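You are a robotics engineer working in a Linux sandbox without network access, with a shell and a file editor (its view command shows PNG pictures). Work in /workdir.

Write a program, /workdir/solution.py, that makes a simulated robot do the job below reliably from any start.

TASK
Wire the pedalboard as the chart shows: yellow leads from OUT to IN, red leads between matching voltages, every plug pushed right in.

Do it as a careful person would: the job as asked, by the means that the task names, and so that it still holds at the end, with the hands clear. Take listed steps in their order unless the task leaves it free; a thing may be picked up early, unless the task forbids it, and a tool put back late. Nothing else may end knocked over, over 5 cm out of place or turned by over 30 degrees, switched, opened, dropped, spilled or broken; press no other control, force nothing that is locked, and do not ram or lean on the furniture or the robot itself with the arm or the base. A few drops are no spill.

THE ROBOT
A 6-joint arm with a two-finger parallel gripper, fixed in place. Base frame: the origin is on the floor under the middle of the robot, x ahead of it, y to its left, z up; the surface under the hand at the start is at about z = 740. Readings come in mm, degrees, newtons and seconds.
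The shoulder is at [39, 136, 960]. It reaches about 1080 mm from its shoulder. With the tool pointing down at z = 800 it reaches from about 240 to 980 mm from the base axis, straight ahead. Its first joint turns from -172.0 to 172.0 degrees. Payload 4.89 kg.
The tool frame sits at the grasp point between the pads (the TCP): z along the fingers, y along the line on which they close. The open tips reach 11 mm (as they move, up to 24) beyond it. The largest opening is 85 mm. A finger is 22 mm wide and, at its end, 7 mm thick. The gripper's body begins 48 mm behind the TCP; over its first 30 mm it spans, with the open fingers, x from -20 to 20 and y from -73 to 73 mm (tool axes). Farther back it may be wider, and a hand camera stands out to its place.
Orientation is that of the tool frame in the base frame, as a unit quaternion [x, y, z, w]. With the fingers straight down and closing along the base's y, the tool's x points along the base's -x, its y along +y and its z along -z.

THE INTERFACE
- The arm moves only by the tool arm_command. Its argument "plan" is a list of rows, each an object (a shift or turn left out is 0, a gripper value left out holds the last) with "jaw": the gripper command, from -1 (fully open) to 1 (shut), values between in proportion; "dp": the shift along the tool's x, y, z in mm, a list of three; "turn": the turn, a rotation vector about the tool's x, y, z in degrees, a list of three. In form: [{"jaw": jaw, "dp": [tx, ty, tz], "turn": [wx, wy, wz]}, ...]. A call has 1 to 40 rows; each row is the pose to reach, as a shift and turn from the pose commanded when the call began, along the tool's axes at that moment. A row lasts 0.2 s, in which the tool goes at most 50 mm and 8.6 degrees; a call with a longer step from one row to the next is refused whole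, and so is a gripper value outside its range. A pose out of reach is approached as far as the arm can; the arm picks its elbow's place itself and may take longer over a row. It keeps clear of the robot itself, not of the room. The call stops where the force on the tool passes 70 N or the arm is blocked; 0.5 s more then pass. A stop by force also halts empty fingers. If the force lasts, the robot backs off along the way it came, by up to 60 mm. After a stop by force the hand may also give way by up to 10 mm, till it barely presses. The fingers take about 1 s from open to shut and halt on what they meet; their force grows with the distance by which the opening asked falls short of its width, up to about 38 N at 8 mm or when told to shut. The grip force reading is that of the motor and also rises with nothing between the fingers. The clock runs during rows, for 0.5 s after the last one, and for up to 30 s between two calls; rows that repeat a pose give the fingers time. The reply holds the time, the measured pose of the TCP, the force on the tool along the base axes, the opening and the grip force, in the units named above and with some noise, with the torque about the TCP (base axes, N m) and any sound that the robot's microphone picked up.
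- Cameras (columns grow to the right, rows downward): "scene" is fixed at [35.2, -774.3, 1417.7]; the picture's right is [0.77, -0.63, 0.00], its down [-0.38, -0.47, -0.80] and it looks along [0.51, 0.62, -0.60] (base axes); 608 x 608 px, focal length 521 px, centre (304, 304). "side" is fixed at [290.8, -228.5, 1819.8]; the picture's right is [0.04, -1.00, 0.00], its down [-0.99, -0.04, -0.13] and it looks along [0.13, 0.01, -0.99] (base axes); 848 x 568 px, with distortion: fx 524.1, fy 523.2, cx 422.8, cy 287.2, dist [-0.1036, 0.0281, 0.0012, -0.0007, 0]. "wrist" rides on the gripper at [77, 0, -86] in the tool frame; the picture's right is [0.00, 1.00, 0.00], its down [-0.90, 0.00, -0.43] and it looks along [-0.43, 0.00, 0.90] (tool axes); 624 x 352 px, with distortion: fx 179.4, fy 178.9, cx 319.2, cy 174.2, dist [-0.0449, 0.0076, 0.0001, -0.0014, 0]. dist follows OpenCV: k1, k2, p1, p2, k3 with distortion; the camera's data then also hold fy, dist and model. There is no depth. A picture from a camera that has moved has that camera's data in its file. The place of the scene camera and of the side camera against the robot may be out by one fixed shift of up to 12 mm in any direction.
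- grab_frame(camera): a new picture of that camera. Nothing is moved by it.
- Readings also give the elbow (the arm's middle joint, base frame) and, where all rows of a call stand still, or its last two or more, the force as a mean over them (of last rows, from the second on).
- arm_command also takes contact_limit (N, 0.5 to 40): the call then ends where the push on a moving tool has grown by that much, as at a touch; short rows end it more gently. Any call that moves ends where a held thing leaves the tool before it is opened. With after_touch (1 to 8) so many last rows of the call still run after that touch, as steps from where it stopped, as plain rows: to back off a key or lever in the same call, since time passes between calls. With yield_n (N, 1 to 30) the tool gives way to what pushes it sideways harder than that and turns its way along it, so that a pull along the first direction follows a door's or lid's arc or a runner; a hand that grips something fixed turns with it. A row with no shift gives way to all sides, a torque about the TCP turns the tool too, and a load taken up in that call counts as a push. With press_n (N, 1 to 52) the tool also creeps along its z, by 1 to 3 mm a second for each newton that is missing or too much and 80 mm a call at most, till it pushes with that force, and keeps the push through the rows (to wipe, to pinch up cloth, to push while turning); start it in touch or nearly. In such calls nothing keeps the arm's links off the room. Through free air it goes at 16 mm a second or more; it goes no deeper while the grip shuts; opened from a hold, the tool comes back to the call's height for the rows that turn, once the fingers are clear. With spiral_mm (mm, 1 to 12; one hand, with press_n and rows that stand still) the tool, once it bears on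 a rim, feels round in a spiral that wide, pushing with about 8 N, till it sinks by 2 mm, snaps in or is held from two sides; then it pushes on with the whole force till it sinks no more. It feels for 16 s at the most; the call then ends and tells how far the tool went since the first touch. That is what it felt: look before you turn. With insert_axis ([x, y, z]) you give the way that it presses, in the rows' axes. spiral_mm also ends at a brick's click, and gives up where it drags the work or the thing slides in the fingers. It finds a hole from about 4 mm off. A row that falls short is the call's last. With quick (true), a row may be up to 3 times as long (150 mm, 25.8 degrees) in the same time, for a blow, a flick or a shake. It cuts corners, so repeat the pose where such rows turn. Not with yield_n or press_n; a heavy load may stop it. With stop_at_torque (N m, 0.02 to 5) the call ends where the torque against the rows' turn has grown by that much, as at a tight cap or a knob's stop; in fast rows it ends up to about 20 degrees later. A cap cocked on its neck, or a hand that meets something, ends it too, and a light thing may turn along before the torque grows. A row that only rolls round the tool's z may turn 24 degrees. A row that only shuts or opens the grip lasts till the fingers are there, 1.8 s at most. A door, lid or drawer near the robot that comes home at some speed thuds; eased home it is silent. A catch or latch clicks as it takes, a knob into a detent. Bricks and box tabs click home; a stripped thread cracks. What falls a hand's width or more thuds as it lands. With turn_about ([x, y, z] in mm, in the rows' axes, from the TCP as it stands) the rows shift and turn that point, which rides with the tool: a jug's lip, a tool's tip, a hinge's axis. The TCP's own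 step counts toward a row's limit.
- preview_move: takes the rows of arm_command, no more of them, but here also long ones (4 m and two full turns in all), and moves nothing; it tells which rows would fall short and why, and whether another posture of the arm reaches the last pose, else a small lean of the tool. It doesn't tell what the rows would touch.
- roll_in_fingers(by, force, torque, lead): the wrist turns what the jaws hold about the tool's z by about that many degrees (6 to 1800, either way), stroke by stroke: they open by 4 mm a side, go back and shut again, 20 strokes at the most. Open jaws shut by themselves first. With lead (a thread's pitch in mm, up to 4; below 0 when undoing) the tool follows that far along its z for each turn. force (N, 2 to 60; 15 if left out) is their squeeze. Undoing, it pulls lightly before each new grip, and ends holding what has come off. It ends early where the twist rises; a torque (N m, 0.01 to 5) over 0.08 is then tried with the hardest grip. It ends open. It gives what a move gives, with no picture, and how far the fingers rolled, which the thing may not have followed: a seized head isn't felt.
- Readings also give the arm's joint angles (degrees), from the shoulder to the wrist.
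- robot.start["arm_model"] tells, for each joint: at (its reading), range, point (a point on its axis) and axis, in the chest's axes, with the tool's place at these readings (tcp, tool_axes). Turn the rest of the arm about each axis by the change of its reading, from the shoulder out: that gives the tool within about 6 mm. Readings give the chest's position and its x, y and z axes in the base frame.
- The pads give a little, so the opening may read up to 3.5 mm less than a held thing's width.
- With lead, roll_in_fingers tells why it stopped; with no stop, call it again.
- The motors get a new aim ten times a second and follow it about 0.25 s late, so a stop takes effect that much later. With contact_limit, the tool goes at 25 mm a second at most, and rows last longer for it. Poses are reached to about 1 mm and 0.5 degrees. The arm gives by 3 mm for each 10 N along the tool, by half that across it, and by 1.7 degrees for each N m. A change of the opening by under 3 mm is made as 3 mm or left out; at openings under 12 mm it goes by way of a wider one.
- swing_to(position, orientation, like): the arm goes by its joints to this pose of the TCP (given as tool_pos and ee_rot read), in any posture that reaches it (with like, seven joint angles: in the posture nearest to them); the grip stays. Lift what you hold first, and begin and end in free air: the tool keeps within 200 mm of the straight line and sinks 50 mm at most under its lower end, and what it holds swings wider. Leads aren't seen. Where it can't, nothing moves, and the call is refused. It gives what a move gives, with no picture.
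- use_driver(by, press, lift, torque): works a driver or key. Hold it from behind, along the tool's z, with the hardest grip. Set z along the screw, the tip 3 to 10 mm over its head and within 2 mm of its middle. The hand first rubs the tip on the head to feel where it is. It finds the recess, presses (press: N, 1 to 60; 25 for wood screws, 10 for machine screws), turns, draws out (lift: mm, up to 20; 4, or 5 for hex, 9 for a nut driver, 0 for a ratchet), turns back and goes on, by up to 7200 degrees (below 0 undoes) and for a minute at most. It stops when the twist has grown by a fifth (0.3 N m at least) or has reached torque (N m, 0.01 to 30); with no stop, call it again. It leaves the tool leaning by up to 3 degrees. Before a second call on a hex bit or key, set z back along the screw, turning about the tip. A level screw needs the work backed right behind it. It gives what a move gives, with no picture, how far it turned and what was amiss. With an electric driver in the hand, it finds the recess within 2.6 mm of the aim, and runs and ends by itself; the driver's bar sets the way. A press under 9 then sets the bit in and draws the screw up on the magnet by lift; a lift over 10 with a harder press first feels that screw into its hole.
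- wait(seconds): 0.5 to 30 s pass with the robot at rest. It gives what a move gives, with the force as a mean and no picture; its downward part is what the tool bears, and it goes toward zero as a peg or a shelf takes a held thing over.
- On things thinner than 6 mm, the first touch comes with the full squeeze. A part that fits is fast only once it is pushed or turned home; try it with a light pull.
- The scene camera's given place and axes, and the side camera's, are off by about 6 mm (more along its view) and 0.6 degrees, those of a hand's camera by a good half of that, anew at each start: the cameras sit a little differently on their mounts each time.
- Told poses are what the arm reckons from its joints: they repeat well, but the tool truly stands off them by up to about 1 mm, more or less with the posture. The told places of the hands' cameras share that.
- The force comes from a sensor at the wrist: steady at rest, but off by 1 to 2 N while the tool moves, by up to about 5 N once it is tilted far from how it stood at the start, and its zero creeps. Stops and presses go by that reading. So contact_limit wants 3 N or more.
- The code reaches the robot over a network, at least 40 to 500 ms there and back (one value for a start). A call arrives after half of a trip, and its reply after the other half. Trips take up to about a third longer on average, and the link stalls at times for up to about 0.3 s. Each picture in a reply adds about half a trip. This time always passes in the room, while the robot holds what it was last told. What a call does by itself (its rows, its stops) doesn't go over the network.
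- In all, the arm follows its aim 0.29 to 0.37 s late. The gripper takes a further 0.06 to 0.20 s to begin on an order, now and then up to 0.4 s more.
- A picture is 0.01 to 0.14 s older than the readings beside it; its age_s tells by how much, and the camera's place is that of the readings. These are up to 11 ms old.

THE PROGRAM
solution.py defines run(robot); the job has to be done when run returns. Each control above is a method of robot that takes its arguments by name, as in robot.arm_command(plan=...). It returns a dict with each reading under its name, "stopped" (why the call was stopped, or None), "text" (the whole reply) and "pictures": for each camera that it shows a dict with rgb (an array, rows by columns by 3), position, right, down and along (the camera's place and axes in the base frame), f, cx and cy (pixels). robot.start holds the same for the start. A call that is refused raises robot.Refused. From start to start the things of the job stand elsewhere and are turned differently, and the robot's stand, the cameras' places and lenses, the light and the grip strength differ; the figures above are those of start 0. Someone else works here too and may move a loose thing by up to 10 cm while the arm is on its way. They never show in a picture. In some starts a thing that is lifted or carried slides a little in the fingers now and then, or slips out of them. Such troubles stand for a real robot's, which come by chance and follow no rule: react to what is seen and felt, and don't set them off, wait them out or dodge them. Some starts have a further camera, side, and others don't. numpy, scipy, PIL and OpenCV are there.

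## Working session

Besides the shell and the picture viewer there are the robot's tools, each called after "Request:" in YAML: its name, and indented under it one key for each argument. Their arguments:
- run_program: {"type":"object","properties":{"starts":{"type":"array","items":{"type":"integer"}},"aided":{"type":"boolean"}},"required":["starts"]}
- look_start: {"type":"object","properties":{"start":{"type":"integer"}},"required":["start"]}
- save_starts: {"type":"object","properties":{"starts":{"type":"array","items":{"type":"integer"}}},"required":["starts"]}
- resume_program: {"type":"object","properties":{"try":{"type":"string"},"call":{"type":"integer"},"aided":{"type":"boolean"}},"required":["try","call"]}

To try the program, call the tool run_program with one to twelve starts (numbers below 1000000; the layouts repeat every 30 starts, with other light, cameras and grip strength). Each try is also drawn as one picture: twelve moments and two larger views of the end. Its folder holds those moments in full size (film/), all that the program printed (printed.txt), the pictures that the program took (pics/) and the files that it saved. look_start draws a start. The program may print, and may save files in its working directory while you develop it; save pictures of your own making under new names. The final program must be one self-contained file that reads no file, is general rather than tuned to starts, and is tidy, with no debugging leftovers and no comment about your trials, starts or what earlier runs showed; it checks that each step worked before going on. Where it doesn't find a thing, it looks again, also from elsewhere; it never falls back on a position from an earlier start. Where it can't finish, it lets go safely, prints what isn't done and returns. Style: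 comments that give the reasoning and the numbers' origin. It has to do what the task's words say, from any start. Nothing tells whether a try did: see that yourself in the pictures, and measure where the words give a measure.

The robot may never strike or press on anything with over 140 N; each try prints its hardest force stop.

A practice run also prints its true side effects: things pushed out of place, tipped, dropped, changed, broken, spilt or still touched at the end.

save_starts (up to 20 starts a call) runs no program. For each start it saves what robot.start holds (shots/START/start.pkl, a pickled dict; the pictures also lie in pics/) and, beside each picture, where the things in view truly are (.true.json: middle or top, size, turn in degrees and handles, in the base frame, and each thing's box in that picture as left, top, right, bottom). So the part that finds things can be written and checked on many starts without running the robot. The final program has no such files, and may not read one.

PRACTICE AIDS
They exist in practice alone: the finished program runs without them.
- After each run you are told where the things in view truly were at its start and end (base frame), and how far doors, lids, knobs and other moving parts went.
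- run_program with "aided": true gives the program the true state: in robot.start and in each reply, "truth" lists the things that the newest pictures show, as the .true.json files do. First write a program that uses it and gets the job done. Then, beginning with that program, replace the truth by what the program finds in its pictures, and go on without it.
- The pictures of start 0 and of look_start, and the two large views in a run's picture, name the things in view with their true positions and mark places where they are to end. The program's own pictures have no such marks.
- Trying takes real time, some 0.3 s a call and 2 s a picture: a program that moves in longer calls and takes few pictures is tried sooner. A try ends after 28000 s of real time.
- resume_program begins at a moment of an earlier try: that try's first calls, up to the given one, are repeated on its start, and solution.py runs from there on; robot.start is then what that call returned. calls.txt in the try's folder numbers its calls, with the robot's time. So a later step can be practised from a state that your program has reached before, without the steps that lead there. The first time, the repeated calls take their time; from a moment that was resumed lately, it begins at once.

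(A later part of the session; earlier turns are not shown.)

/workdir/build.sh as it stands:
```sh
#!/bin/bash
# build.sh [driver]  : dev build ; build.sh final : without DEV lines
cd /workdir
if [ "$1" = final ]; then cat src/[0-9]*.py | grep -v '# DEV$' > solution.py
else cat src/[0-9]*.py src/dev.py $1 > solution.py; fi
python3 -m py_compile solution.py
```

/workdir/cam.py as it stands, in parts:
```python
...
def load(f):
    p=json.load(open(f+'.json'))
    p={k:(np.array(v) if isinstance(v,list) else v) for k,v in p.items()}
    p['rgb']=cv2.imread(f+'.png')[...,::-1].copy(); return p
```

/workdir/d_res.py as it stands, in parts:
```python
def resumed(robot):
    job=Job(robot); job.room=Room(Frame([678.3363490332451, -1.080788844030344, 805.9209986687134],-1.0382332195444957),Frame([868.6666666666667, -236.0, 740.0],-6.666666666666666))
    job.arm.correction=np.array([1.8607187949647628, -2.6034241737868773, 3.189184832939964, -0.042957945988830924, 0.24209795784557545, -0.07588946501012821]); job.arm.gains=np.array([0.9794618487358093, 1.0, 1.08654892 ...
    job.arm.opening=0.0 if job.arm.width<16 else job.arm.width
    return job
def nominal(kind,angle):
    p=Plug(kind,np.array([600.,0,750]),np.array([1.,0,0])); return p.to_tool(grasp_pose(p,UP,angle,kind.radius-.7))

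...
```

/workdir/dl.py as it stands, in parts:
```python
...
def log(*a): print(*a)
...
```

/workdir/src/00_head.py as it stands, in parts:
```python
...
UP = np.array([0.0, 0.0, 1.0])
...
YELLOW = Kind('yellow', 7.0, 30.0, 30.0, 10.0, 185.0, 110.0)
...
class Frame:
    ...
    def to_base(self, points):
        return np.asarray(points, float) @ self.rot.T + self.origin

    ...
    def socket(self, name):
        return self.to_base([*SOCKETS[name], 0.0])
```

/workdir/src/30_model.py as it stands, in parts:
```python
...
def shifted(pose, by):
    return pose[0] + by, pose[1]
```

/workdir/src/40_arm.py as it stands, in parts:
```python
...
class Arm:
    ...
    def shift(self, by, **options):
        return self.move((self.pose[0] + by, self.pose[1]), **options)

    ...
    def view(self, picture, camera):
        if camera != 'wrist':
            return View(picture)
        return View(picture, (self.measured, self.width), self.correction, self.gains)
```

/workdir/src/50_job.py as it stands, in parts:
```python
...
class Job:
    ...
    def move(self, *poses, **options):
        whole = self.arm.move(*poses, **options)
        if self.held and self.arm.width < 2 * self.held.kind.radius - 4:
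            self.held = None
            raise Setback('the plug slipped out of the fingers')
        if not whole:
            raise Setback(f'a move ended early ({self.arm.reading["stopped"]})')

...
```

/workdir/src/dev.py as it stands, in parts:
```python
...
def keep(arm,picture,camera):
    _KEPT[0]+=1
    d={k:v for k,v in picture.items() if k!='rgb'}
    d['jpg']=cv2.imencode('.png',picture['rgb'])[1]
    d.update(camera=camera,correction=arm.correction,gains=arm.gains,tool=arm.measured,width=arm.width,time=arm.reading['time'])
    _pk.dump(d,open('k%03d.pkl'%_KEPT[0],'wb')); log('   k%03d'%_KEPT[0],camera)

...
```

```bash
cd /workdir && cat src/50_job.py
```

```text
# ---------------------------------------------------------------------------------------------
# The job.
# ---------------------------------------------------------------------------------------------
HOVER = 4.0             # a pin's height over its socket before it goes in
STIFFNESS = 1.8         # N per mm that the arm is asked past a contact, with the hand leaning
PROUD = 2.8             # plugs that have snapped home look up to 2.2 mm higher than flush


class Job:
    def __init__(self, robot):
        self.arm = Arm(robot)
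        self.room = None
        self.held = None        # the plug between the fingers, in the tool frame
        self.loose = []         # the free plugs that were last seen on the table

    # ----------------------------------------------------------------------------- moving, looking
    def move(self, *poses, **options):
        whole = self.arm.move(*poses, **options)
        if self.held and self.arm.width < 2 * self.held.kind.radius - 4:
            self.held = None
            raise Setback('the plug slipped out of the fingers')
        if not whole:
            raise Setback(f'a move ended early ({self.arm.reading["stopped"]})')

    def travel(self, goal, anchor=None, hang=0.0, skip=(), via=(), settle=1):
        load = self.held and Load(self.held, anchor, hang)
        opening = max(self.arm.opening, 12.0)
        corners = plan_route(self.room, self.arm.pose, goal, opening, load, skip, via)
        if not corners:
            raise Setback('no free route')
        # Each corner is given twice, for the arm to catch up; a hanging plug wants a gentle pace.
        self.move(*[corner for corner in corners[:-1] for _ in range(2)], goal,
                  step=30.0 if self.held else 45.0, settle=settle)

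    def look_at(self, target, distance, wish):
        pose = plan_view(self.room, target, distance, self.arm.opening, self.arm.pose, wish)
        if pose is None:
            raise Setback('no viewpoint')
        self.travel(pose)
        return self.arm.look()

    def look_down_at(self, target, distance):
        return self.look_at(target, distance, lambda sights: -3 * sights[:, 2])

    def look_across(self, plug, earlier):
        """A close view from the side that adds most to the earlier sights of the plug."""
        def wish(sights):
            across = np.cross(sights, plug.axis)
            if not earlier:
                return np.linalg.norm(across, axis=1)
            return 1.5 * np.mean([np.abs(across @ sight) for sight in earlier], 0)
        return self.look_at(plug.middle, 150.0, wish)

    # ----------------------------------------------------------------------------- the board
    def locate_board(self):
        """Finds the board and the chart, and calibrates the hand camera on the board's sockets."""
        arm = self.arm
        views = [arm.view(picture, camera) for camera, picture in arm.robot.start['pictures'].items()]
        lookouts = [(np.array([480.0, y, 1100.0]), hand_rotation(180.0, -20.0)) for y in (-100, 150, -350)]
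        for lookout in lookouts:
            board, quality = find_board(views)
            if quality > 0.55:
                self.room = Room(board, find_chart(views, board)[0])
                close = []
                # From the front, the right, steeply and the left: u, v, distance, azimuth, pitch.
                for u, v, distance, azimuth, pitch in ((0, 20, 230, 180, 10), (70, 10, 190, 115, 25),
                                                       (0, 10, 175, 180, -25), (-70, 10, 190, 245, 25)):
                    pose = viewpoint(board.to_base([u, v, 0]), distance, board.facing + azimuth, pitch)
                    with suppress(Setback):
                        self.travel(pose)
                        close.append(arm.look())
                board, correction, sightings, misfit = calibrate(close, board)
                log('CAL', board.origin.round(1), round(board.facing, 1), correction.round(1), sightings, round(misfit, 2))  # DEV
                if sightings >= 20 and misfit < 0.4:
                    self.room.board, arm.correction = board, correction
                    arm.gains = white_balance(close, board)
                    return
            arm.shift(max(1100.0 - arm.pose[0][2], 0.0) * UP)
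            arm.move(lookout, settle=1)
            views = [arm.look(), arm.look('scene')]
        raise Setback('the pedalboard was not found')

    # ----------------------------------------------------------------------------- finding plugs
    def scan_table(self, kind, u, v):
        """Looks down at this part of the table; returns the view and the plugs that lie there."""
        board, height = self.room.board, kind.radius - BOARD_HEIGHT
        view = self.look_down_at(board.to_base([u, v, height]), 240.0)
        points = board.to_base(box_points((u - 190, v - 190, height), (u + 190, v + 190, height), 2.5))
        points = points[self.room.distance(points) > 3]
        plugs = [plug for plug in find_plugs([view], kind, points, True) if self.in_plain_sight(view, plug)]
        log('SCAN', kind.colour, round(u), round(v), [show(self.room, p) for p in plugs])  # DEV
        return view, plugs

    def in_plain_sight(self, view, plug):
        """False for what is seen on the board or the chart, and only seems to lie on the table."""
        line = plug.middle + np.linspace(0.03, 0.9, 40)[:, None] * (view.position - plug.middle)
        return self.room.distance(line).min() > 0

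    def find_free_plug(self, kind, count):
        """The easiest plug of a lead that lies on the table, and the views of them all."""
        side = 1 if kind is YELLOW else -1
        places = [(side * 340, -40), (side * 340, 130), (side * 520, 30), (side * 110, -170), (-side * 110, -170),
                  (side * 150, 200), (-side * 150, 200), (-side * 340, -40), (-side * 340, 130)]
        known = [plug.middle for plug in self.loose if plug.kind is kind]
        if known:
            places.insert(0, tuple(self.room.board.to_local(np.mean(known, 0))[:2]))
        views, found = [], {}
        for index, place in enumerate(places):
            with suppress(Setback):
                view, plugs = self.scan_table(kind, *place)
                views.append(view)
                found.update({plug: view for plug in plugs
                              if all(np.linalg.norm(plug.middle - p.middle) > 10 for p in found)})
            if len(found) >= 2 * count or (found and index):
                self.loose = list(found)
                choices = []
                for plug in found:
                    grasp = plan_grasp(self.room, plug, self.others(plug), [found[plug]])
                    # The rearmost go first, which clears the table where free ends are laid.
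                    rear = 0.03 * self.room.board.to_local(plug.middle)[1] * (kind is RED)
                    if grasp and plug.quality > 0.65:
                        choices.append((grasp.score + 25 * min(plug.quality, 1.0) + rear, len(choices), plug))
                if choices:
                    plug = max(choices)[2]
                    return plug, found[plug], views
        raise Setback(f'no free {kind.colour} lead was found')

    def others(self, plug):
        return [p for p in self.loose if np.linalg.norm(p.middle - plug.middle) > 10]

    def refit(self, views, plug, reach=8.0):
        """The plug as all these views show it; taken to lie flat where it nearly does."""
        found = find_plugs(views, plug.kind, plug.middle + box_points([-reach] * 3, [reach] * 3, 2.0), False, 1)
        fitted = max([fit_free(views, plug), *found], key=lambda p: p.quality)
        if fitted.quality < 0.55 or np.linalg.norm(fitted.middle - plug.middle) > 2 * reach:
            log('LOST', show(self.room, plug), show(self.room, fitted))  # DEV
            raise Setback('the plug is not where it was')
        flat = self.room.table + plug.kind.radius
        log('FIT', len(views), show(self.room, fitted))  # DEV
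        if fitted.middle[2] < flat + 1.5 and abs(fitted.axis[2]) < 0.06:
            fitted = fit_lying(views, Plug(plug.kind, np.append(fitted.middle[:2], flat), unit(fitted.axis * (1, 1, 0))))
        return fitted

    # ----------------------------------------------------------------------------- handling plugs
    def pick(self, plug, views, wish=None, skip=()):
        """Takes a plug that these views show, after measuring it from close by."""
        arm, room, kind = self.arm, self.room, plug.kind
        arm.opening = work_opening(kind)
        if len(views) < 2:
            views = [*views, self.look_across(plug, [unit(plug.middle - views[0].position)])]
            plug = self.refit(views, plug)
        grasp = plan_grasp(room, plug, self.others(plug), views, wish, skip)
        if grasp:
            self.travel(shifted(grasp.pose, grasp.approach), skip=skip)
            views = [*views, arm.look()]
            plug = self.refit(views, plug, 4.0)
            grasp = plan_grasp(room, plug, self.others(plug), views, azimuth_of(grasp.pose[1][:, 0]), skip)
        if not grasp:
            raise Setback('no room to take the plug')
        log('GRASP', round(grasp.score, 1), hand_angles(*grasp.pose).round(), np.degrees(np.arccos(plug.axis @ grasp.pose[1][:, 2])).round())  # DEV
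        if np.linalg.norm(grasp.pose[0] + grasp.approach - arm.pose[0]) > 10:
            self.travel(shifted(grasp.pose, grasp.approach), skip=skip)
        self.move(shifted(grasp.pose, grasp.approach / 3), grasp.pose, step=20.0, settle=1)
        held = plug.to_tool(arm.measured)
        arm.grip(0.0)
        if abs(arm.width - 2 * kind.radius) > 1.5:
            raise Setback(f'the fingers shut to {arm.width:.0f} mm')
        # The pads have centred the plug and turned it into their plane.
        self.held = Plug(kind, held.middle * (1, 0, 1), unit(held.axis * (1, 0, 1)))
        self.loose = self.others(plug)
        return plug

    def check_hold(self):
        """Follows a plug that has slid along in the fingers."""
        view = self.arm.look()
        offset = axial_offset(view, self.held.to_base(self.arm.measured))
        log('HOLD', offset)  # DEV
        if offset is None:
            raise Setback('the plug sits askew in the fingers')
        self.held = self.held.moved(offset * self.held.axis)
        return view

    def over(self, name, lean, height):
        """The pose with the held plug's pin this high over a socket."""
        return upright_pose(self.held, self.room.board.socket(name) + (self.held.kind.pin + height) * UP, lean)

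    def pin_offset(self, name):
        """From a socket's mouth to the tip of the held plug, by the arm's readings."""
        return self.held.to_base(self.arm.measured).tip - self.room.board.socket(name)

    def find_hole(self, name, lean):
        """Starts the pin in its socket. On the rim it doesn't sink under a second, harder push."""
        arm = self.arm
        self.move(self.over(name, lean, -3.0), step=8.0, settle=1)
        first = self.pin_offset(name)[2]
        self.move(self.over(name, lean, -7.0), step=8.0, settle=1)
        rim = self.pin_offset(name)[2]
        log('PROBE', round(first, 1), round(rim, 1), arm.force.round(1))  # DEV
        if first - rim > 0.6:
            return
        self.move(self.over(name, lean, rim + 1.0))
        arm.shift(np.zeros(3), settle=4, press_n=10, spiral_mm=7, insert_axis=(-UP @ arm.pose[1]).tolist())
        offset = self.pin_offset(name)
        log('SPIRAL', offset.round(1))  # DEV
        if offset[2] > rim - 1.0 and np.linalg.norm(offset[:2]) > 3.0:
            self.move(self.over(name, lean, 2 * HOVER))
            raise Setback(f'the pin did not find {name}')
        self.held = self.held.moved(-(offset * (1, 1, 0)) @ arm.measured[1])

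    def plug_in(self, name, lean):
        """From over a socket: pushes the held plug home, lets go, and checks it."""
        arm, kind = self.arm, self.held.kind
        self.check_hold()
        arm.snapped = False
        self.find_hole(name, lean)
        # A barrel slides through the pads from about 21 N on, so there is no use in asking for more.
        for force in (18.0, 28.0):
            if not arm.snapped:
                self.move(self.over(name, lean, -kind.pin - force / STIFFNESS), step=10.0, settle=2)
                log('PUSH', self.pin_offset(name).round(1), arm.force.round(1), arm.snapped)  # DEV
        self.move(arm.measured)
        if not arm.snapped:
            self.check_hold()
            if self.pin_offset(name)[2] > -3.0:
                self.move(self.over(name, lean, 2 * HOVER))
                raise Setback(f'the plug does not enter {name}')
        self.held = None
        arm.grip(2 * kind.radius + 8)
        self.room.seated[name] = kind
        self.confirm(name)

    def confirm(self, name):
        """With the open fingers round a plug that was pushed in: sees that it is right in."""
        arm, kind = self.arm, self.room.seated[name]
        home, rot = self.room.plug_in(name, kind), arm.pose[1]
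        # Halfway up, the pads' lowest corners are beside the boot, a little past its axis.
        beside_boot = (home.tail - 2 * UP - rot @ (PAD, 0, TIP) - unit(rot[:, 0] * (1, 1, 0)), rot)
        for attempt in range(3):
            self.move(beside_boot, step=20.0, settle=1)
            offset = axial_offset(arm.look(), home, kind.pin + 4)
            log('SEAT', name, offset, arm.snapped)  # DEV
            if offset is None or offset < 2 - kind.pin:
                break
            if offset > -PROUD and (arm.snapped or attempt):
                self.move(shifted(arm.pose, 20 * UP - 25 * rot[:, 2]))
                return
            self.press_home(shifted(beside_boot, -offset * UP))
        del self.room.seated[name]
        self.move(shifted(arm.pose, 20 * UP - 25 * rot[:, 2]))
        raise Setback(f'the plug is not home in {name}')

    def press_home(self, beside_boot):
        """Shut on the boot, the pads bear on the barrel's shoulder, and can push with any force."""
        arm, opening = self.arm, self.arm.opening
        self.move(beside_boot, settle=1)
        arm.grip(0.0)
        arm.snapped, rest = False, arm.force
        while not arm.snapped and (arm.force - rest)[2] < 48 and arm.pose[0][2] > beside_boot[0][2] - 70:
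            self.move(shifted(arm.pose, -7 * UP), step=7.0, settle=2)
        self.move(arm.measured)
        arm.grip(opening)

    # ----------------------------------------------------------------------------- patch leads
    def find_partner(self, view):
        """The other plug of the patch lead that is held upright. It hangs beside it, pin down."""
        held, rot = self.held.to_base(self.arm.measured), self.arm.measured[1]
        places = grid(np.arange(-80, 81, 2.5), np.arange(-70, 16, 2.5))
        places = places[np.abs(places[:, 0]) > 17]
        points = held.middle - 8 * unit(rot[:, 0] * (1, 1, 0)) + places[:, :1] * rot[:, 1] + places[:, 1:] * UP
        points = points[np.argsort(-blob_response([view], YELLOW, points))[:150]]
        tilts = np.radians(np.arange(-40, 41, 8))
        middles, tried = np.broadcast_arrays(points[:, None], np.sin(tilts)[:, None] * rot[:, 1] - np.cos(tilts)[:, None] * UP)
        scores = plug_quality([view], YELLOW, middles, tried)
        best = np.unravel_index(np.argmax(scores), scores.shape)
        partner = fit_plug([view], Plug(YELLOW, middles[best], tried[best]), np.eye(3), rot[:, 1][None], 0.1)
        log('PARTNER', ((partner.tip - held.tip) @ self.room.board.rot).round(), show(self.room, partner))  # DEV
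        return partner if partner.quality > 0.55 else None

    def start_patch(self, pair, count):
        """Plugs in one end of a patch lead, so that the other comes to stand near its own socket."""
        arm, room, board = self.arm, self.room, self.room.board
        plug, view, _ = self.find_free_plug(YELLOW, count)
        self.pick(plug, [view])
        self.move(shifted(arm.pose, 130 * UP), step=30.0)
        middle = (board.socket(pair[0]) + board.socket(pair[1])) / 2
        front = board.facing + 180.0
        lean = plan_lean(room, self.held, pair[0], front)[1]
        self.travel(upright_pose(self.held, middle + 110 * UP, lean), hang=YELLOW.hang, settle=3)
        partner = self.find_partner(self.check_hold())
        if partner is None:
            raise Setback("the lead's other plug is not in sight")
        partner = partner.to_tool(arm.measured)
        side = np.sign((partner.to_base(arm.measured).middle - self.held.to_base(arm.measured).middle) @ board.u)
        name, other = pair if side > 0 else pair[::-1]
        lean = plan_lean(room, self.held, name, front - 10 * side)[1]
        # Its pin is set down 14 mm before its socket, well away from the pedal's edges.
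        hover = self.over(name, lean, HOVER)
        aside = (board.socket(other) - 14 * board.v - partner.to_base(hover).tip) * (1, 1, 0)
        aside *= min(1.0, 25.0 / np.linalg.norm(aside))
        self.move(shifted(hover, aside + 55 * UP), settle=2)
        self.move(shifted(hover, aside), hover, step=12.0, settle=1)
        self.plug_in(name, lean)

    def finish_patch(self, pair):
        arm, room, board = self.arm, self.room, self.room.board
        name, first = sorted(pair, key=lambda name: name in room.seated)
        arm.opening = work_opening(YELLOW)
        guess = room.plug_in(name, YELLOW).moved(25 * UP - 8 * board.v)
        views = []
        for _ in range(4):
            views.append(self.look_across(guess, [unit(guess.middle - view.position) for view in views]))
            if len(views) > 1:
                points = guess.middle + box_points((-70, -70, -60), (70, 70, 35), 3.5)
                points = points[room.distance(points) > 3]
                found = [plug for plug in find_plugs(views[-2:], YELLOW, points, False, 3)
                         if room.distance(plug.middle[None])[0] > 2]
                log('STANDING', [show(room, p) for p in found])  # DEV
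                if found:
                    break
        else:
            raise Setback(f'the free end of the lead in {first} was not found')
        plug = self.pick(found[0], views[-2:], board.facing + 180.0, pair)
        lift = board.origin[2] + 2 * HOVER - plug.tip[2]
        self.move(shifted(arm.pose, max(lift, 5.0) * UP), step=20.0)
        lean = plan_lean(room, self.held, name, board.facing + 180.0, pair)[1]
        self.travel(self.over(name, lean, HOVER), room.plug_in(first, YELLOW).tail, skip=pair)
        self.plug_in(name, lean)

    # ----------------------------------------------------------------------------- power leads
    def start_feed(self, name, count):
        """Plugs in one end of a power lead, and on the way lays the other on the table.

        Left to hang, that end would drop between the pedals and the pack, out of the fingers' reach.
        """
        arm, room, board = self.arm, self.room, self.room.board
        plug, view, views = self.find_free_plug(RED, count)
        self.laid = laid = plan_laying(room, name, self.others(plug), views)
        if laid is None:
            raise Setback('no room to lay a free end')
        log('LAY', show(room, laid))  # DEV
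        self.pick(plug, [view])
        self.move(shifted(arm.pose, (RED.hang + 45) * UP), step=30.0)
        lean = plan_lean(room, self.held, name, azimuth_of(-laid.axis))[1]
        way = plan_drag(room, self.held, laid, self.over(name, lean, HOVER))
        if way is None:
            raise Setback('no way to lay the free end')
        sides = np.sign(board.to_local([arm.pose[0], laid.middle])[:, 0])
        # To the far side it goes in front of the sockets, where nothing stands high.
        via = [board.to_base([230 * side, -60, RED.hang + 50]) for side in sides if sides[0] != sides[1]]
        self.travel(way[0], hang=RED.hang, via=via, settle=4)
        self.move(*way[1:], step=20.0, settle=2)
        self.plug_in(name, lean)

    def finish_feed(self, first, name):
        arm, room, board = self.arm, self.room, self.room.board
        anchor = room.plug_in(first, RED).tail
        arm.opening = work_opening(RED)
        view, plugs = self.scan_table(RED, *board.to_local(self.laid.middle)[:2])

        def unlikeliness(plug):
            old = any(np.linalg.norm(plug.middle - p.middle) < 8 and plug.axis @ p.axis > 0.9 for p in self.loose)
            return np.linalg.norm(plug.middle - self.laid.middle) + 60 * (1 - plug.axis @ self.laid.axis) + 150 * old

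        near = [plug for plug in plugs if np.linalg.norm(plug.tail - anchor) < RED.cord and unlikeliness(plug) < 150]
        if not near:
            raise Setback(f'the free end of the lead in {first} was not found')
        plug = min(near, key=unlikeliness)
        self.loose = [p for p in plugs if p is not plug]
        self.pick(plug, [view])
        self.move(shifted(arm.pose, 70 * UP + 15 * unit((anchor - plug.tail) * (1, 1, 0))), step=30.0)
        lean = plan_lean(room, self.held, name, azimuth_of(board.socket(name) - anchor))[1]
        # The cord is led behind the arches, and over them only at the socket.
        via = [board.to_base([SOCKETS[socket][0], 60, 175]) for socket in (first, name)]
        self.travel(self.over(name, lean, HOVER), anchor, via=via)
        self.plug_in(name, lean)

    # ----------------------------------------------------------------------------- the whole
    def wire(self, kind, pair, count):
        if not any(name in self.room.seated for name in pair):
            if kind is YELLOW:
                self.start_patch(pair, count)
            else:
                self.start_feed(pair[0], count)
        if kind is YELLOW:
            self.finish_patch(pair)
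        else:
            self.finish_feed(*pair)


def run(robot):
    job = Job(robot)
    job.locate_board()
    for kind, pairs in ((YELLOW, PATCHES), (RED, FEEDS)):
        for index, pair in enumerate(pairs):
            job.arm.opening = work_opening(kind)
            try:
                job.wire(kind, pair, len(pairs) - index)
            except Setback as setback:
                log('SETBACK', pair, setback)  # DEV
                print(pair, setback)
                job.arm.look()
                job.held = None
                job.arm.grip(26)
                job.arm.shift(60 * UP)
    print(len(job.room.seated), 'in')
```

View /workdir/start0/pics/000_scene.png

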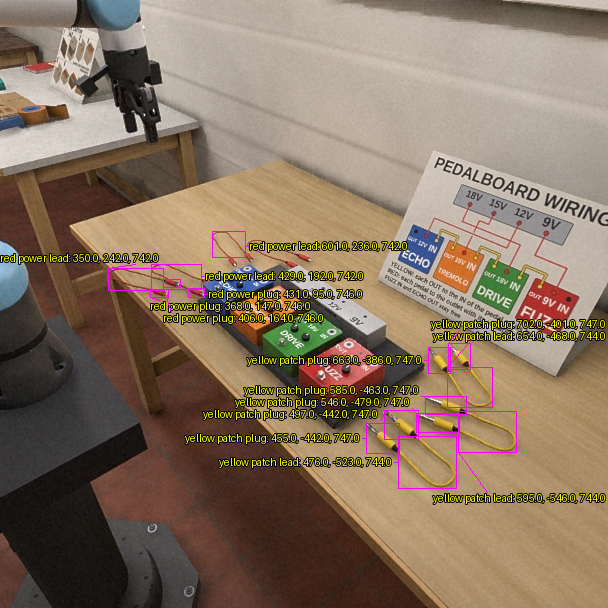

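View /workdir/v/a.jpg

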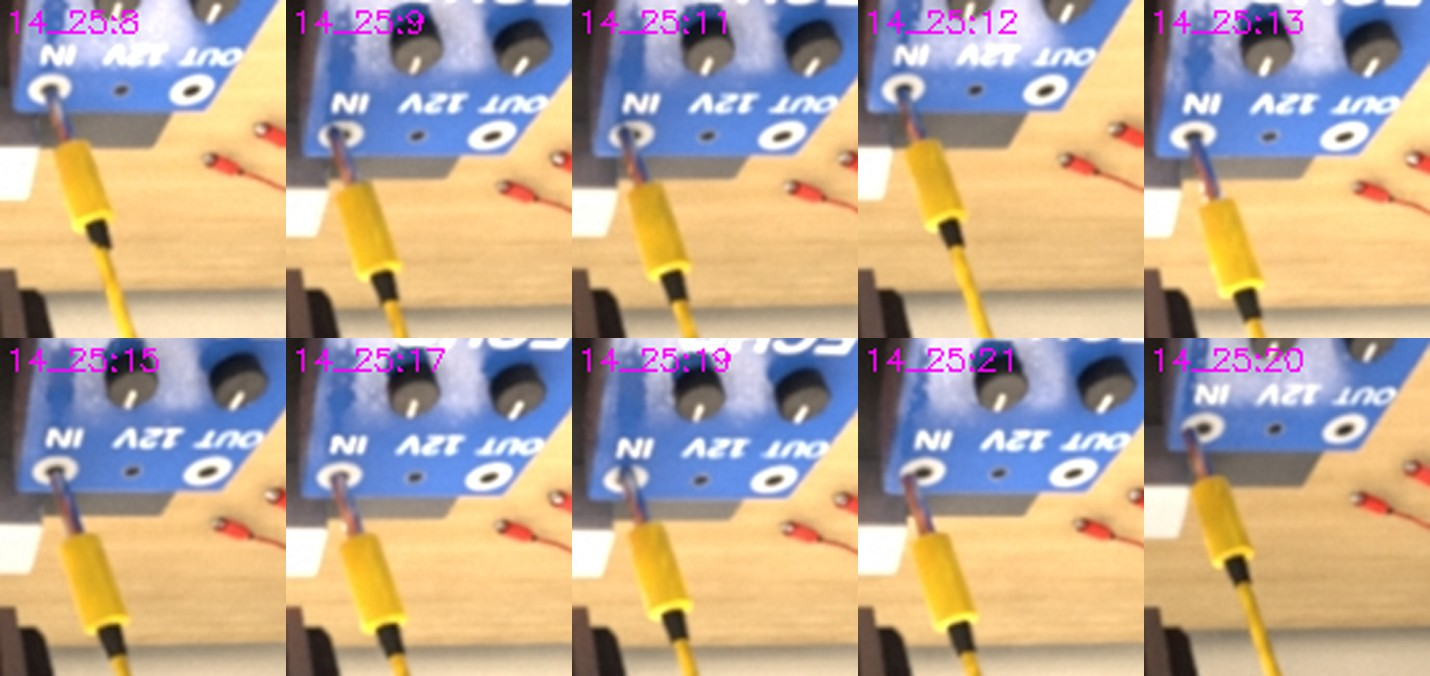

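```bash
cd /workdir && cat d_res.py mkres.py lg.py ks.py dl.py; ls runs; ls runs/* | head -60
```

```text
def resumed(robot):
    job=Job(robot); job.room=Room(Frame([678.3363490332451, -1.080788844030344, 805.9209986687134],-1.0382332195444957),Frame([868.6666666666667, -236.0, 740.0],-6.666666666666666))
    job.arm.correction=np.array([1.8607187949647628, -2.6034241737868773, 3.189184832939964, -0.042957945988830924, 0.24209795784557545, -0.07588946501012821]); job.arm.gains=np.array([0.9794618487358093, 1.0, 1.086548924446106],np.float32)
    job.arm.opening=0.0 if job.arm.width<16 else job.arm.width
    return job
def nominal(kind,angle):
    p=Plug(kind,np.array([600.,0,750]),np.array([1.,0,0])); return p.to_tool(grasp_pose(p,UP,angle,kind.radius-.7))

def run(robot):
    job=resumed(robot); arm=job.arm; room=job.room; job.held=nominal(YELLOW,36); b=room.board
    def see(tag):
        r=robot.grab_frame(camera='wrist'); keep(arm,r['pictures']['wrist'],'wrist'); v=arm.view(r['pictures']['wrist'],'wrist')
        A=job.held.to_base(arm.measured)
        T=[t for t in r['truth'] if t['name']=='yellow patch plug' and 15<np.linalg.norm(np.array(t['centre'])-A.middle)<200]
        t=min(T,key=lambda t:np.linalg.norm(np.array(t['centre'])-A.middle)); c=np.array(t['centre'])
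        p=fit_free([v],Plug(YELLOW,c+10*UP,-UP))
        tip=c+35*p.axis
        log('T',tag,'relA',((c-A.face)@b.rot).round(1),'tilt',t['tilt'],'fit err',((p.middle+10*p.axis-c)@b.rot).round(1),'ax',np.degrees((p.axis@b.rot)[:2]).round(1),'tip-hole',((tip-b.socket('ECHO IN'))@b.rot).round(1))
        return tip
    for w in (1,2,4,8,15):
        robot.wait(seconds=w); tip=see(w)
    S=b.socket('ECHO IN')
    arm.shift(S+6*UP-tip,step=12,settle=8); tip=see('near')
    arm.shift(S+6*UP-tip,step=12,settle=8); tip=see('near')
    base=shifted(arm.pose,S+6*UP-tip)
    for d in ((0,0),(2,0),(-2,0),(0,2),(0,-2),(0,-4),(4,0)):
        p=shifted(base,b.rot@[*d,0])
        arm.move(p,step=10,settle=8); see(('up',d))
        arm.move(shifted(p,-24*UP),step=4,settle=3); see(('down',d))
        arm.move(p,step=10)
    print('.')
# mkres.py RUN_START : prelude for resumed drivers (board, camera, chart from the run's first pictures)
exec(open('/workdir/dl.py').read())
r=sys.argv[1]; s=int(r.split('_')[1])%30
o,f,co,cf=pickle.load(open('boards.pkl','rb'))[s]
V=[kept(r,k) for k in (1,2,3,4)]; b,corr,n,e=calibrate(V,Frame(o,f)); g=white_balance(V,b)
print(f'''
def resumed(robot):
    job=Job(robot); job.room=Room(Frame({b.origin.tolist()},{b.facing}),Frame({co.tolist()},{cf}))
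    job.arm.correction=np.array({corr.tolist()}); job.arm.gains=np.array({g.tolist()},np.float32)
    job.arm.opening=0.0 if job.arm.width<16 else job.arm.width
    return job
def nominal(kind,angle):
    p=Plug(kind,np.array([600.,0,750]),np.array([1.,0,0])); return p.to_tool(grasp_pose(p,UP,angle,kind.radius-.7))
''')
import sys,glob,re
# lg.py RUN_START [from_k to_k] [-t] : compact log; -t with the calls
n=sys.argv[1].split('_'); d=glob.glob('runs/%03d_start%s'%(int(n[0]),n[1]))[0]
a=[int(x) for x in sys.argv[2:] if x.isdigit()] or [0,9999]; T='-t' in sys.argv
k=0; call=0; out=[]
for l in open(d+'/log.txt'):
    l=l.rstrip()
    m=re.match(r'   k(\d+)',l)
    if m: k=int(m[1]); call+=1; continue
    if l.startswith('   t'):
        call+=1
        if a[0]<=k<=a[1] and (T or ("['" in l and 'snap' not in l)): print('   c%d'%call,re.sub(r'\(.*?/.*?\) ','',l.strip(),count=1)[:230])
    elif a[0]<=k<=a[1]: print('k%d c%d'%(k,call),l.replace('np.float64','').replace("'",'')[:260])
# ks.py RUN_START k,k,k cols scale [x0,y0,x1,y1] -> v/a.jpg
exec(open('/workdir/dl.py').read())
ims=[]
for part in sys.argv[1].split('+'):
    r,ks=part.split(':')
    for k in ks.split(','):
        im=kept(r,int(k)).rgb
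        if len(sys.argv)>4:
            x0,y0,x1,y1=map(int,sys.argv[4].split(',')); im=im[y0:y1,x0:x1]
        im=np.ascontiguousarray(im); cv2.putText(im,r+':'+k,(2,12),0,0.4,(255,0,255),1); ims.append(im)
save(ims,int(sys.argv[2]),'a',float(sys.argv[3]))
import glob,pickle,sys
exec(''.join(open(f).read() for f in sorted(glob.glob('/workdir/src/[0-9]*.py'))))
def log(*a): print(*a)
def rundir(n):
    n=str(n).split('_'); return glob.glob('/workdir/runs/%03d_start%s'%(int(n[0]),n[1] if len(n)>1 else '*'))[0]
def kept(n,k,corr=None):
    d=pickle.load(open(rundir(n)+'/k%03d.pkl'%k,'rb')); d['rgb']=cv2.imdecode(d['jpg'],1)
    w=d['camera']=='wrist'
    v=View(d,(d['tool'],d['width']) if w else None,(d['correction'] if corr is None else corr) if w else np.zeros(6),d.get('gains',1.0) if w else 1.0); v.d=d; return v
def save(ims,cols,name='a',sc=1):
    ims=[cv2.resize(np.clip(i,0,255).astype(np.uint8),None,fx=sc,fy=sc,interpolation=cv2.INTER_CUBIC if sc>=1 else cv2.INTER_AREA) for i in ims]
    while len(ims)%cols: ims.append(ims[0]*0)
    out=np.vstack([np.hstack(ims[i:i+cols]) for i in range(0,len(ims),cols)])
    cv2.imwrite(f'/workdir/v/{name}.jpg',out[...,::-1] if out.ndim==3 else out,[1,90]); print(out.shape)
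def show(room,p):
    m=room.board.to_local(p.middle); a=p.axis@room.board.rot
    return '(%.0f %.0f %.1f az%.0f el%.0f q%.2f)'%(*m,np.degrees(np.arctan2(-a[0],a[1]))%360,np.degrees(np.arcsin(a[2])),p.quality)
003_start0
004_start0
005_start0
006_start0
007_start0
007_start16
007_start26
007_start5
008_start13
008_start2
008_start25
009_start13
009_start2
009_start25
010_start2
011_start13
011_start2
011_start25
012_start25
013_start25
014_start25
runs/003_start0:
calls.txt
film
film.png
pics
printed.txt
shot001.pkl
shot002.pkl
shot003.pkl
shot004.pkl
shot005.pkl
shot006.pkl
shot007.pkl
shot008.pkl
shot009.pkl
shot010.pkl
solution.py

runs/004_start0:
calls.txt
film
film.png
pics
printed.txt
solution.py

runs/005_start0:
calls.txt
film
film.png
pics
printed.txt
solution.py

runs/006_start0:
calls.txt
film
film.png
pics
printed.txt
solution.py

runs/007_start0:
cal.pkl
calls.txt
film
film.png
k001.pkl
k002.pkl
k003.pkl
k004.pkl
k005.pkl
k006.pkl
k007.pkl
k008.pkl
k009.pkl
log.txt
pics
printed.txt
solution.py
```

```bash
cd /workdir && grep '^T' runs/014_start25/log.txt | cut -c1-200; python3 - <<'E'
import json
d=json.load(open('shots/0/pics/000_scene.true.json')) if __import__('os').path.exists('shots/0/pics/000_scene.true.json') else None
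print(str(d)[:1500])
E
ls shots/0 shots/0/pics
```

```text
T 1 relA [-41.   14.6 -42.9] tilt 8 fit err [-2.8  6.5 -5.4] ax [ 8.9 -0.3] tip-hole [-12.5  13.8  32.5]
T 2 relA [-37.   12.7 -42.9] tilt 11 fit err [-2.7  9.4 -6.8] ax [11.4 -1.9] tip-hole [-7.  10.9 32.8]
T 4 relA [-37.   12.7 -42.9] tilt 11 fit err [-2.5  9.3 -6.4] ax [10.4  0.9] tip-hole [-7.6 12.7 32.7]
T 8 relA [-37.   12.7 -42.9] tilt 11 fit err [-2.6  9.7 -7. ] ax [12.5 -5.4] tip-hole [-6.3  8.8 33.1]
T 15 relA [-37.   12.7 -42.9] tilt 11 fit err [-2.7  9.9 -7.1] ax [11.9 -3.5] tip-hole [-6.6 10.  32.9]
T near relA [-38.2  13.5 -43.1] tilt 10 fit err [-2.2  9.  -6.6] ax [10.8 -0.3] tip-hole [-2.1  3.   5.7]
T near relA [-40.3  16.2 -43.2] tilt 10 fit err [-3.2 11.5 -8. ] ax [9.8 2.1] tip-hole [-2.8  4.5  5.6]
T ('up', (0, 0)) relA [-38.3  13.8 -43.9] tilt 10 fit err [-4.4 10.  -6.5] ax [7.3 5.1] tip-hole [ 0.8 -0.6  5.5]
T ('down', (0, 0)) relA [-37.5  12.5 -26. ] tilt 10 fit err [-1.5  7.6 -3.7] ax [10.2  1.1] tip-hole [ 3.6 -4.  -0.4]
T ('up', (2, 0)) relA [-37.8  12.8 -43.5] tilt 10 fit err [-2.6  8.6 -5.6] ax [9.5 3.9] tip-hole [ 4.2 -2.3  5.6]
T ('down', (2, 0)) relA [-38.1  12.9 -24.9] tilt 10 fit err [-2.8  8.8 -5. ] ax [8.4 3. ] tip-hole [ 3.5 -2.9  0.5]
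T ('up', (-2, 0)) relA [-36.4  13.6 -43.6] tilt 11 fit err [-3.7 10.5 -7.9] ax [12.  -2.9] tip-hole [ 3.7 -5.5  5.9]
T ('down', (-2, 0)) relA [-38.1  13.8 -19.8] tilt 10 fit err [-2.   6.8 -3.6] ax [7.6 6.9] tip-hole [-1.   0.5  5.6]
T ('up', (0, 2)) relA [-40.2  10.6 -44. ] tilt 11 fit err [-2.1  9.5 -6.8] ax [12.4 -4.2] tip-hole [ 1.9 -7.3  6. ]
T ('down', (0, 2)) relA [-40.2  10.9 -19.7] tilt 11 fit err [-1.   5.5 -2.9] ax [10.6  1.2] tip-hole [ 0.8 -4.   5.7]
T ('up', (0, -2)) relA [-38.   13.  -44.5] tilt 11 fit err [-2.1  9.6 -6.6] ax [10.6  1.5] tip-hole [ 2.9 -5.8  4.7]
T ('down', (0, -2)) relA [-38.   12.9 -21. ] tilt 11 fit err [-1.4  6.1 -2.7] ax [10.6  1.4] tip-hole [ 2.9 -5.9  4.7]
T ('up', (0, -4)) relA [-38.   14.3 -44.5] tilt 11 fit err [-2.6 10.2 -7.1] ax [11.6 -0.6] tip-hole [ 3.5 -7.1  4.8]
T ('down', (0, -4)) relA [-38.5  13.5 -24.8] tilt 10 fit err [-3.1  9.3 -5.4] ax [8.5 4.4] tip-hole [ 1.6 -5.   0.6]
T ('up', (4, 0)) relA [-38.1  13.8 -44.4] tilt 11 fit err [-2.2  9.7 -7. ] ax [9.7 3.3] tip-hole [ 6.3 -1.6  4.6]
T ('down', (4, 0)) relA [-38.3  13.6 -21.4] tilt 11 fit err [-1.3  6.  -3.7] ax [10.5  1.7] tip-hole [ 6.8 -2.6  4.7]
{'time_s': 0.0, 'things': [{'name': 'yellow patch lead', 'centre': [476.0, -523.0, 744.0], 'corners': [[497.0, -475.0, 747.0], [455.0, -475.0, 747.0], [458.0, -554.0, 742.0], [493.0, -553.0, 742.0]], 'top_z': 747.0, 'box': [398, 436, 456, 488]}, {'name': 'yellow patch plug', 'centre': [455.0, -442.0, 747.0], 'size': [14.0, 14.0, 70.0], 'yaw': 20.0, 'tilt': 90, 'foot_top_z': [740.0, 754.0], 'box': [366, 423, 399, 453]}, {'name': 'yellow patch plug', 'centre': [497.0, -442.0, 747.0], 'size': [14.0, 14.0, 70.0], 'yaw': 163.0, 'tilt': 90, 'foot_top_z': [740.0, 754.0], 'box': [384, 410, 418, 439]}, {'name': 'yellow patch lead',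 'centre': [595.0, -546.0, 744.0], 'corners': [[597.0, -494.0, 747.0], [558.0, -509.0, 747.0], [589.0, -581.0, 742.0], [622.0, -568.0, 742.0]], 'top_z': 747.0, 'box': [458, 411, 516, 452]}, {'name': 'yellow patch plug', 'centre': [546.0, -479.0, 747.0], 'size': [14.0, 14.0, 70.0], 'yaw': 41.0, 'tilt': 90, 'foot_top_z': [740.0, 754.0], 'box': [416, 413, 459, 432]}, {'name': 'yellow patch plug', 'centre': [585.0, -463.0, 747.0], 'size': [14.0, 14.0, 70.0], 'yaw': -176.0, 'tilt': 90, 'foot_top_z': [740.0, 754.0], 'box': [425, 396, 466, 414]}, {'name': 'yellow patch lead', 'centre': [654.0, -468.0, 744.0], 'corners': [[651.0, -417.0, 747.0], [626.0, -491.0, 742.0], [659.0, -503.0, 742.0], [690.0, -432.0, 747.0]], 'top_z': 747.0, 'box': [447, 367, 492, 407]}, {'name': 'yellow patch plug', 'centre': [663.0, -386.0, 747.0], 'size': [14.0, 14.0, 70.0], 'yaw': -1.0, 
shots/0:
pics
start.pkl

shots/0/pics:
000_scene.json
000_scene.png
000_scene.true.json
000_side.json
000_side.png
000_side.true.json
000_wrist.json
000_wrist.png
000_wrist.true.json
```

```bash
cd /workdir && python3 lg.py 11_25 | head -40; python3 lg.py 11_2 | head -90
```

```text
k4 c8 CAL [678.3  -1.1 805.9] -1.0 [ 1.9 -2.6  3.2 -0.   0.2 -0.1] 44 0.1
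k5 c10 SCAN yellow 340 -40 [(305 -112 -58.5 az120 el0 q1.01), (326 -149 -58.5 az120 el0 q1.00), (322 86 -58.5 az109 el0 q0.97), (307 125 -58.5 az110 el0 q0.97), (309 -39 -58.5 az78 el0 q0.96), (317 3 -58.5 az79 el0 q0.95)]
k6 c12 FIT 2 (325 -149 -58.8 az120 el1 q1.02)
k7 c14 FIT 3 (325 -149 -59.1 az119 el0 q1.02)
k7 c14 GRASP 11.6 [118.  54.   0.] 36.0
k8 c19 HOLD -0.375
k8 c19 PARTNER [-24.   9. -52.] (-141 9 72.0 az270 el-76 q0.90)
k9 c22 HOLD -0.125
k9 c24 PROBE -2.8 -7.0 [-0.6 -0.9 -0.3]
k9 c25 PUSH [  1.7   0.5 -29.7] [-1.   1.8 19.1] True
k10 c29 SEAT TREMOLO OUT -0.375 True
k12 c34 STANDING []
k13 c36 STANDING []
k14 c38 STANDING []
k14 c38 SETBACK (ECHO IN, TREMOLO OUT) the free end of the lead in TREMOLO OUT was not found
k16 c43 SCAN yellow 312 13 [(309 -38 -58.5 az79 el0 q1.02), (316 3 -58.5 az79 el0 q1.00), (321 86 -58.5 az110 el0 q1.00), (307 125 -58.5 az110 el0 q0.98)]
k17 c45 FIT 2 (316 3 -58.8 az79 el2 q1.03)
k18 c47 FIT 3 (316 3 -59.1 az79 el2 q0.98)
k18 c47 GRASP 11.6 [78. 54.  0.] 36.0
k19 c52 HOLD 0.625
k19 c52 PARTNER [ 35.  19. -52.] (42 19 71.7 az90 el-80 q0.84)
k20 c55 HOLD 0.125
k20 c57 PROBE -2.6 -6.9 [-0.9 -0.3  0.1]
k20 c58 PUSH [  1.9   0.  -31.6] [-1.1  1.6 15.8] True
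k21 c62 SEAT TREMOLO IN -0.875 True
k23 c67 STANDING []
k24 c69 STANDING []
k25 c71 STANDING []
k25 c71 SETBACK (TREMOLO IN, DRIVE OUT) the free end of the lead in TREMOLO IN was not found
k27 c76 SCAN yellow 312 58 [(321 86 -58.5 az110 el0 q0.99), (307 125 -58.5 az110 el0 q0.96)]
k28 c78 FIT 2 (320 86 -59.1 az110 el1 q1.03)
k29 c80 FIT 3 (321 86 -59.1 az110 el2 q1.03)
k29 c80 GRASP 8.8 [109.  35.   0.] 55.0
k30 c85 HOLD 0.375
k30 c85 PARTNER [-32.  17. -47.] (65 16 77.2 az270 el-79 q0.96)
k31 c88 HOLD 0.125
k31 c90 PROBE -2.8 -7.0 [-0.6 -0.5 -0.5]
k31 c91 PUSH [  1.    0.3 -30.3] [ 1.1  0.  23.2] True
k32 c95 SEAT FUZZ OUT -0.875 True
k34 c100 STANDING []
k4 c8 CAL [ 745.  -155.9  805.8] 2.4 [ 6.   4.3 -1.4  0.3 -0.1  0.3] 50 0.13
k5 c10 SCAN yellow 340 -40 [(328 -184 -58.5 az70 el0 q1.03), (343 -144 -58.5 az70 el0 q1.01), (348 5 -58.5 az109 el0 q0.99), (311 -94 -58.5 az95 el0 q0.99), (308 -52 -58.5 az95 el0 q0.98), (334 45 -58.5 az110 el0 q0.98)]
k6 c12 FIT 2 (342 -144 -58.6 az70 el0 q1.03)
k7 c14 FIT 3 (342 -144 -58.5 az70 el1 q1.01)
k7 c14 GRASP 11.6 [72. 54.  0.] 36.0
k8 c19 HOLD -0.625
k8 c19 PARTNER [ 31.  19. -53.] (-66 19 71.7 az90 el-78 q1.00)
k9 c22 HOLD -0.125
k9 c24 PROBE -3.2 -7.1 [-0.5 -0.1  0.2]
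k9 c25 PUSH [  1.4  -0.9 -28.8] [-3.   0.7 21.1] True
k10 c29 SEAT ECHO IN -1.375 True
k12 c34 STANDING [(-80 -18 33.9 az176 el-53 q0.63)]
k13 c36 FIT 3 (-80 -17 34.5 az182 el-51 q0.76)
k13 c36 GRASP 21.4 [184.   3.  -0.] 36.0
k14 c41 HOLD -2.125
k14 c43 PROBE -2.8 -7.0 [-1.1  0.5  1.7]
k14 c44 PUSH [  0.9  -0.1 -29. ] [-2.2  2.4 21.7] True
k15 c48 SEAT TREMOLO OUT -1.125 True
k16 c51 SCAN yellow 326 -56 [(311 -93 -58.5 az95 el0 q0.98), (308 -52 -58.5 az94 el0 q0.98), (349 6 -58.5 az110 el0 q0.96)]
k17 c53 SCAN yellow 340 -40 [(308 -52 -58.5 az95 el0 q1.00), (311 -93 -58.5 az95 el0 q0.99), (349 6 -58.5 az110 el0 q0.98)]
k18 c55 FIT 2 (310 -94 -58.5 az95 el1 q1.02)
k19 c57 FIT 3 (310 -94 -58.5 az95 el1 q1.01)
k19 c57 GRASP 8.8 [96. 35.  0.] 55.0
k20 c62 HOLD 0.375
k20 c62 PARTNER [-38.  17. -47.] (-44 17 76.4 az270 el-81 q1.05)
k21 c65 HOLD -0.375
k21 c67 PROBE -2.8 -6.9 [-0.2 -0.4  0.5]
k21 c68 PUSH [  0.8  -0.1 -29. ] [ 0.9  1.6 23.1] True
k22 c72 SEAT DRIVE OUT -1.375 True
k24 c77 STANDING []
k25 c79 STANDING [(-18 -24 43.2 az170 el-28 q0.89)]
k26 c81 LOST (-18 -24 43.2 az170 el-28 q0.89) (-18 -23 39.0 az173 el-40 q0.16)
k26 c81 SETBACK (TREMOLO IN, DRIVE OUT) the plug is not where it was
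k28 c86 SCAN yellow 328 -23 [(349 6 -58.5 az110 el0 q0.98), (334 45 -58.5 az110 el0 q0.98)]
k29 c88 SCAN yellow 340 -40 [(349 5 -58.5 az109 el0 q0.97)]
k30 c90 SCAN yellow 340 130 [(348 5 -58.5 az110 el0 q1.01), (334 45 -58.5 az111 el0 q0.98)]
k31 c92 SCAN yellow 520 30 [(346 4 -58.5 az110 el0 q0.98)]
k32 c94 SCAN yellow 110 -170 []
k33 c96 SCAN yellow -110 -170 []
k34 c98 SCAN yellow 150 200 []
k35 c100 SCAN yellow -150 200 []
k36 c102 SCAN yellow -340 -40 []
k37 c104 SCAN yellow -340 130 []
k37 c104 SETBACK (DRIVE IN, FUZZ OUT) no free yellow lead was found
k39 c109 SCAN red -340 -40 [(-285 129 -59.5 az247 el0 q1.02), (-230 -164 -59.5 az261 el0 q1.01), (-237 -205 -59.5 az260 el0 q1.01), (-314 -110 -59.5 az240 el0 q0.99), (-266 -30 -59.5 az267 el0 q0.98), (-297 -76 -59.5 az246 el0 q0.98)]
k40 c111 SCAN red -340 130 [(-265 -29 -59.5 az266 el0 q1.01), (-269 12 -59.5 az268 el0 q0.99), (-283 130 -59.5 az246 el0 q0.98)]
k40 c111 LAY (-330 77 -59.5 az90 el0 q1.00)
k41 c113 FIT 2 (-269 12 -60.0 az267 el2 q0.98)
k42 c115 FIT 3 (-269 11 -59.7 az268 el2 q1.00)
k42 c115 GRASP 10.1 [271.  54.  -0.] 36.0
k43 c121 HOLD 1.125
k43 c123 PROBE -1.2 -2.3 [-1.4  1.2  8.9]
k43 c124 PUSH [  0.   -1.4 -10.8] [-4.4 -0.6 21.1] False
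k43 c125 PUSH [ -0.4  -1.4 -12.7] [-6.4  1.4 28.6] False
k44 c127 HOLD -7.375
k45 c130 SEAT 18V -3.625 False
k46 c142 SEAT 18V -3.875 False
k47 c153 SEAT 18V -4.375 False
k47 c163 SETBACK (18V, DRIVE DC) the plug is not home in 18V
k49 c168 SCAN red -272 -76 [(-230 -164 -59.5 az260 el0 q1.02), (-238 -206 -59.5 az260 el0 q1.01), (-315 -110 -59.5 az241 el0 q1.00), (-341 68 -59.5 az99 el0 q1.00), (-297 -75 -59.5 az246 el0 q0.99)]
k50 c170 SCAN red -340 -40 [(-229 -164 -59.5 az259 el0 q1.04), (-236 -205 -59.5 az260 el0 q1.03), (-285 129 -59.5 az247 el0 q1.02), (-340 69 -59.5 az99 el0 q1.01), (-296 -75 -59.5 az247 el0 q1.01), (-314 -110 -59.5 az241 el0 q1.00)]
k50 c170 LAY (-238 197 -59.5 az60 el0 q1.00)
k51 c172 FIT 2 (-342 68 -60.3 az99 el2 q1.03)
k52 c175 FIT 3 (-342 68 -60.1 az99 el1 q1.03)
k52 c175 GRASP 15.5 [102.  54.   0.] 36.0
k53 c181 HOLD -0.875
k53 c183 PROBE -0.9 -3.3 [-0.2  1.6  8.3]
k53 c184 PUSH [-0.  -0.2 -9.7] [-2.2  3.2 21.4] True
k54 c188 SEAT 15V -0.375 True
k55 c191 SCAN red -238 197 [(-268 168 -59.5 az246 el0 q0.99), (-217 184 -59.5 az310 el0 q0.90)]
k56 c193 FIT 2 (-217 184 -59.8 az309 el1 q0.89)
k57 c195 FIT 3 (-217 184 -59.6 az310 el1 q0.90)
k57 c195 GRASP 9.2 [312.  48.  -0.] 42.0
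k58 c200 HOLD 0.875
k58 c202 PROBE -0.5 -2.1 [-0.7  3.8  9.2]
k58 c203 PUSH [ 1.6 -0.3 -8. ] [-0.4  2.1 22.9] False
k58 c204 PUSH [  0.9  -0.3 -11.8] [ 0.7  2.7 27.1] False
k59 c206 HOLD -7.125
k60 c209 SEAT TREMOLO DC -5.875 False
k61 c220 SEAT TREMOLO DC -2.875 True
k62 c230 SEAT TREMOLO DC -1.875 False
k63 c233 SCAN red -268 168 [(-291 128 -59.5 az244 el0 q1.02), (-267 168 -59.5 az247 el0 q1.00)]
k64 c235 SCAN red -340 -40 [(-229 -164 -59.5 az260 el0 q1.04), (-314 -109 -59.5 az241 el0 q1.01), (-296 -75 -59.5 az247 el0 q1.01)]
k64 c235 LAY (-396 31 -59.5 az83 el0 q1.00)
k65 c237 FIT 2 (-297 -75 -59.9 az246 el1 q1.01)
k66 c239 FIT 3 (-297 -75 -59.8 az246 el1 q1.02)
k66 c239 GRASP 10.1 [249.  54.  -0.] 36.0
k67 c245 HOLD 0.875
k67 c247 PROBE -0.9 -2.4 [-1.1  1.4  9. ]
k67 c248 PUSH [ 1.3 -0.7 -9.9] [-1.3  2.4 19.2] True
```

```bash
cd /workdir && python3 mkres.py 11_25 > pre25.py && cp pre25.py d_res.py && cat >> d_res.py <<'E'
def run(robot):
    job=resumed(robot); arm=job.arm; room=job.room; job.held=nominal(YELLOW,36); b=room.board
    S=b.socket('ECHO IN')
    def see(tag):
        r=robot.grab_frame(camera='wrist'); keep(arm,r['pictures']['wrist'],'wrist'); v=arm.view(r['pictures']['wrist'],'wrist')
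        A=job.held.to_base(arm.measured)
        T=[t for t in r['truth'] if t['name']=='yellow patch plug' and 15<np.linalg.norm(np.array(t['centre'])-A.middle)<200]
        t=min(T,key=lambda t:np.linalg.norm(np.array(t['centre'])-A.middle)); c=np.array(t['centre'])
        log('T',tag,'relA',((c-A.face)@b.rot).round(1),'tilt',t['tilt'],t['yaw'],t['foot_top_z'],'c-hole',((c-S)@b.rot).round(1),'Atip',((A.tip-b.socket('TREMOLO OUT'))@b.rot).round(1))
        return c+b.rot@[6.3,0,-34.4]
    robot.wait(seconds=3); tip=see(0)
    arm.shift(S+12*UP-14*b.v-tip,step=8,settle=20); tip=see('over flat')
    p=arm.pose
    arm.shift(-24*UP,step=3,settle=3); see('flat')
    arm.move(p,step=6)
    for d in ((0,0),(0,-2),(2,-1)):
        robot.wait(seconds=3); tip=see('up')
        arm.shift(S+12*UP+b.rot@[*d,0]-tip,step=4,settle=20); tip=see(('over',d)); p=arm.pose
        arm.shift(-20*UP,step=2,settle=3); see('down20')
        arm.shift(-20*UP,step=4,settle=3); see('down40')
        q=arm.pose
        for e in ((10,0),(20,0),(20,12),(10,-12),(10,0)):
            arm.move(shifted(q,b.rot@[*e,0]),step=4,settle=3); see(('stir',e))
        arm.move(q,p,step=6)
    print('.')
E
./build.sh d_res.py
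```

```text
(no output)
```

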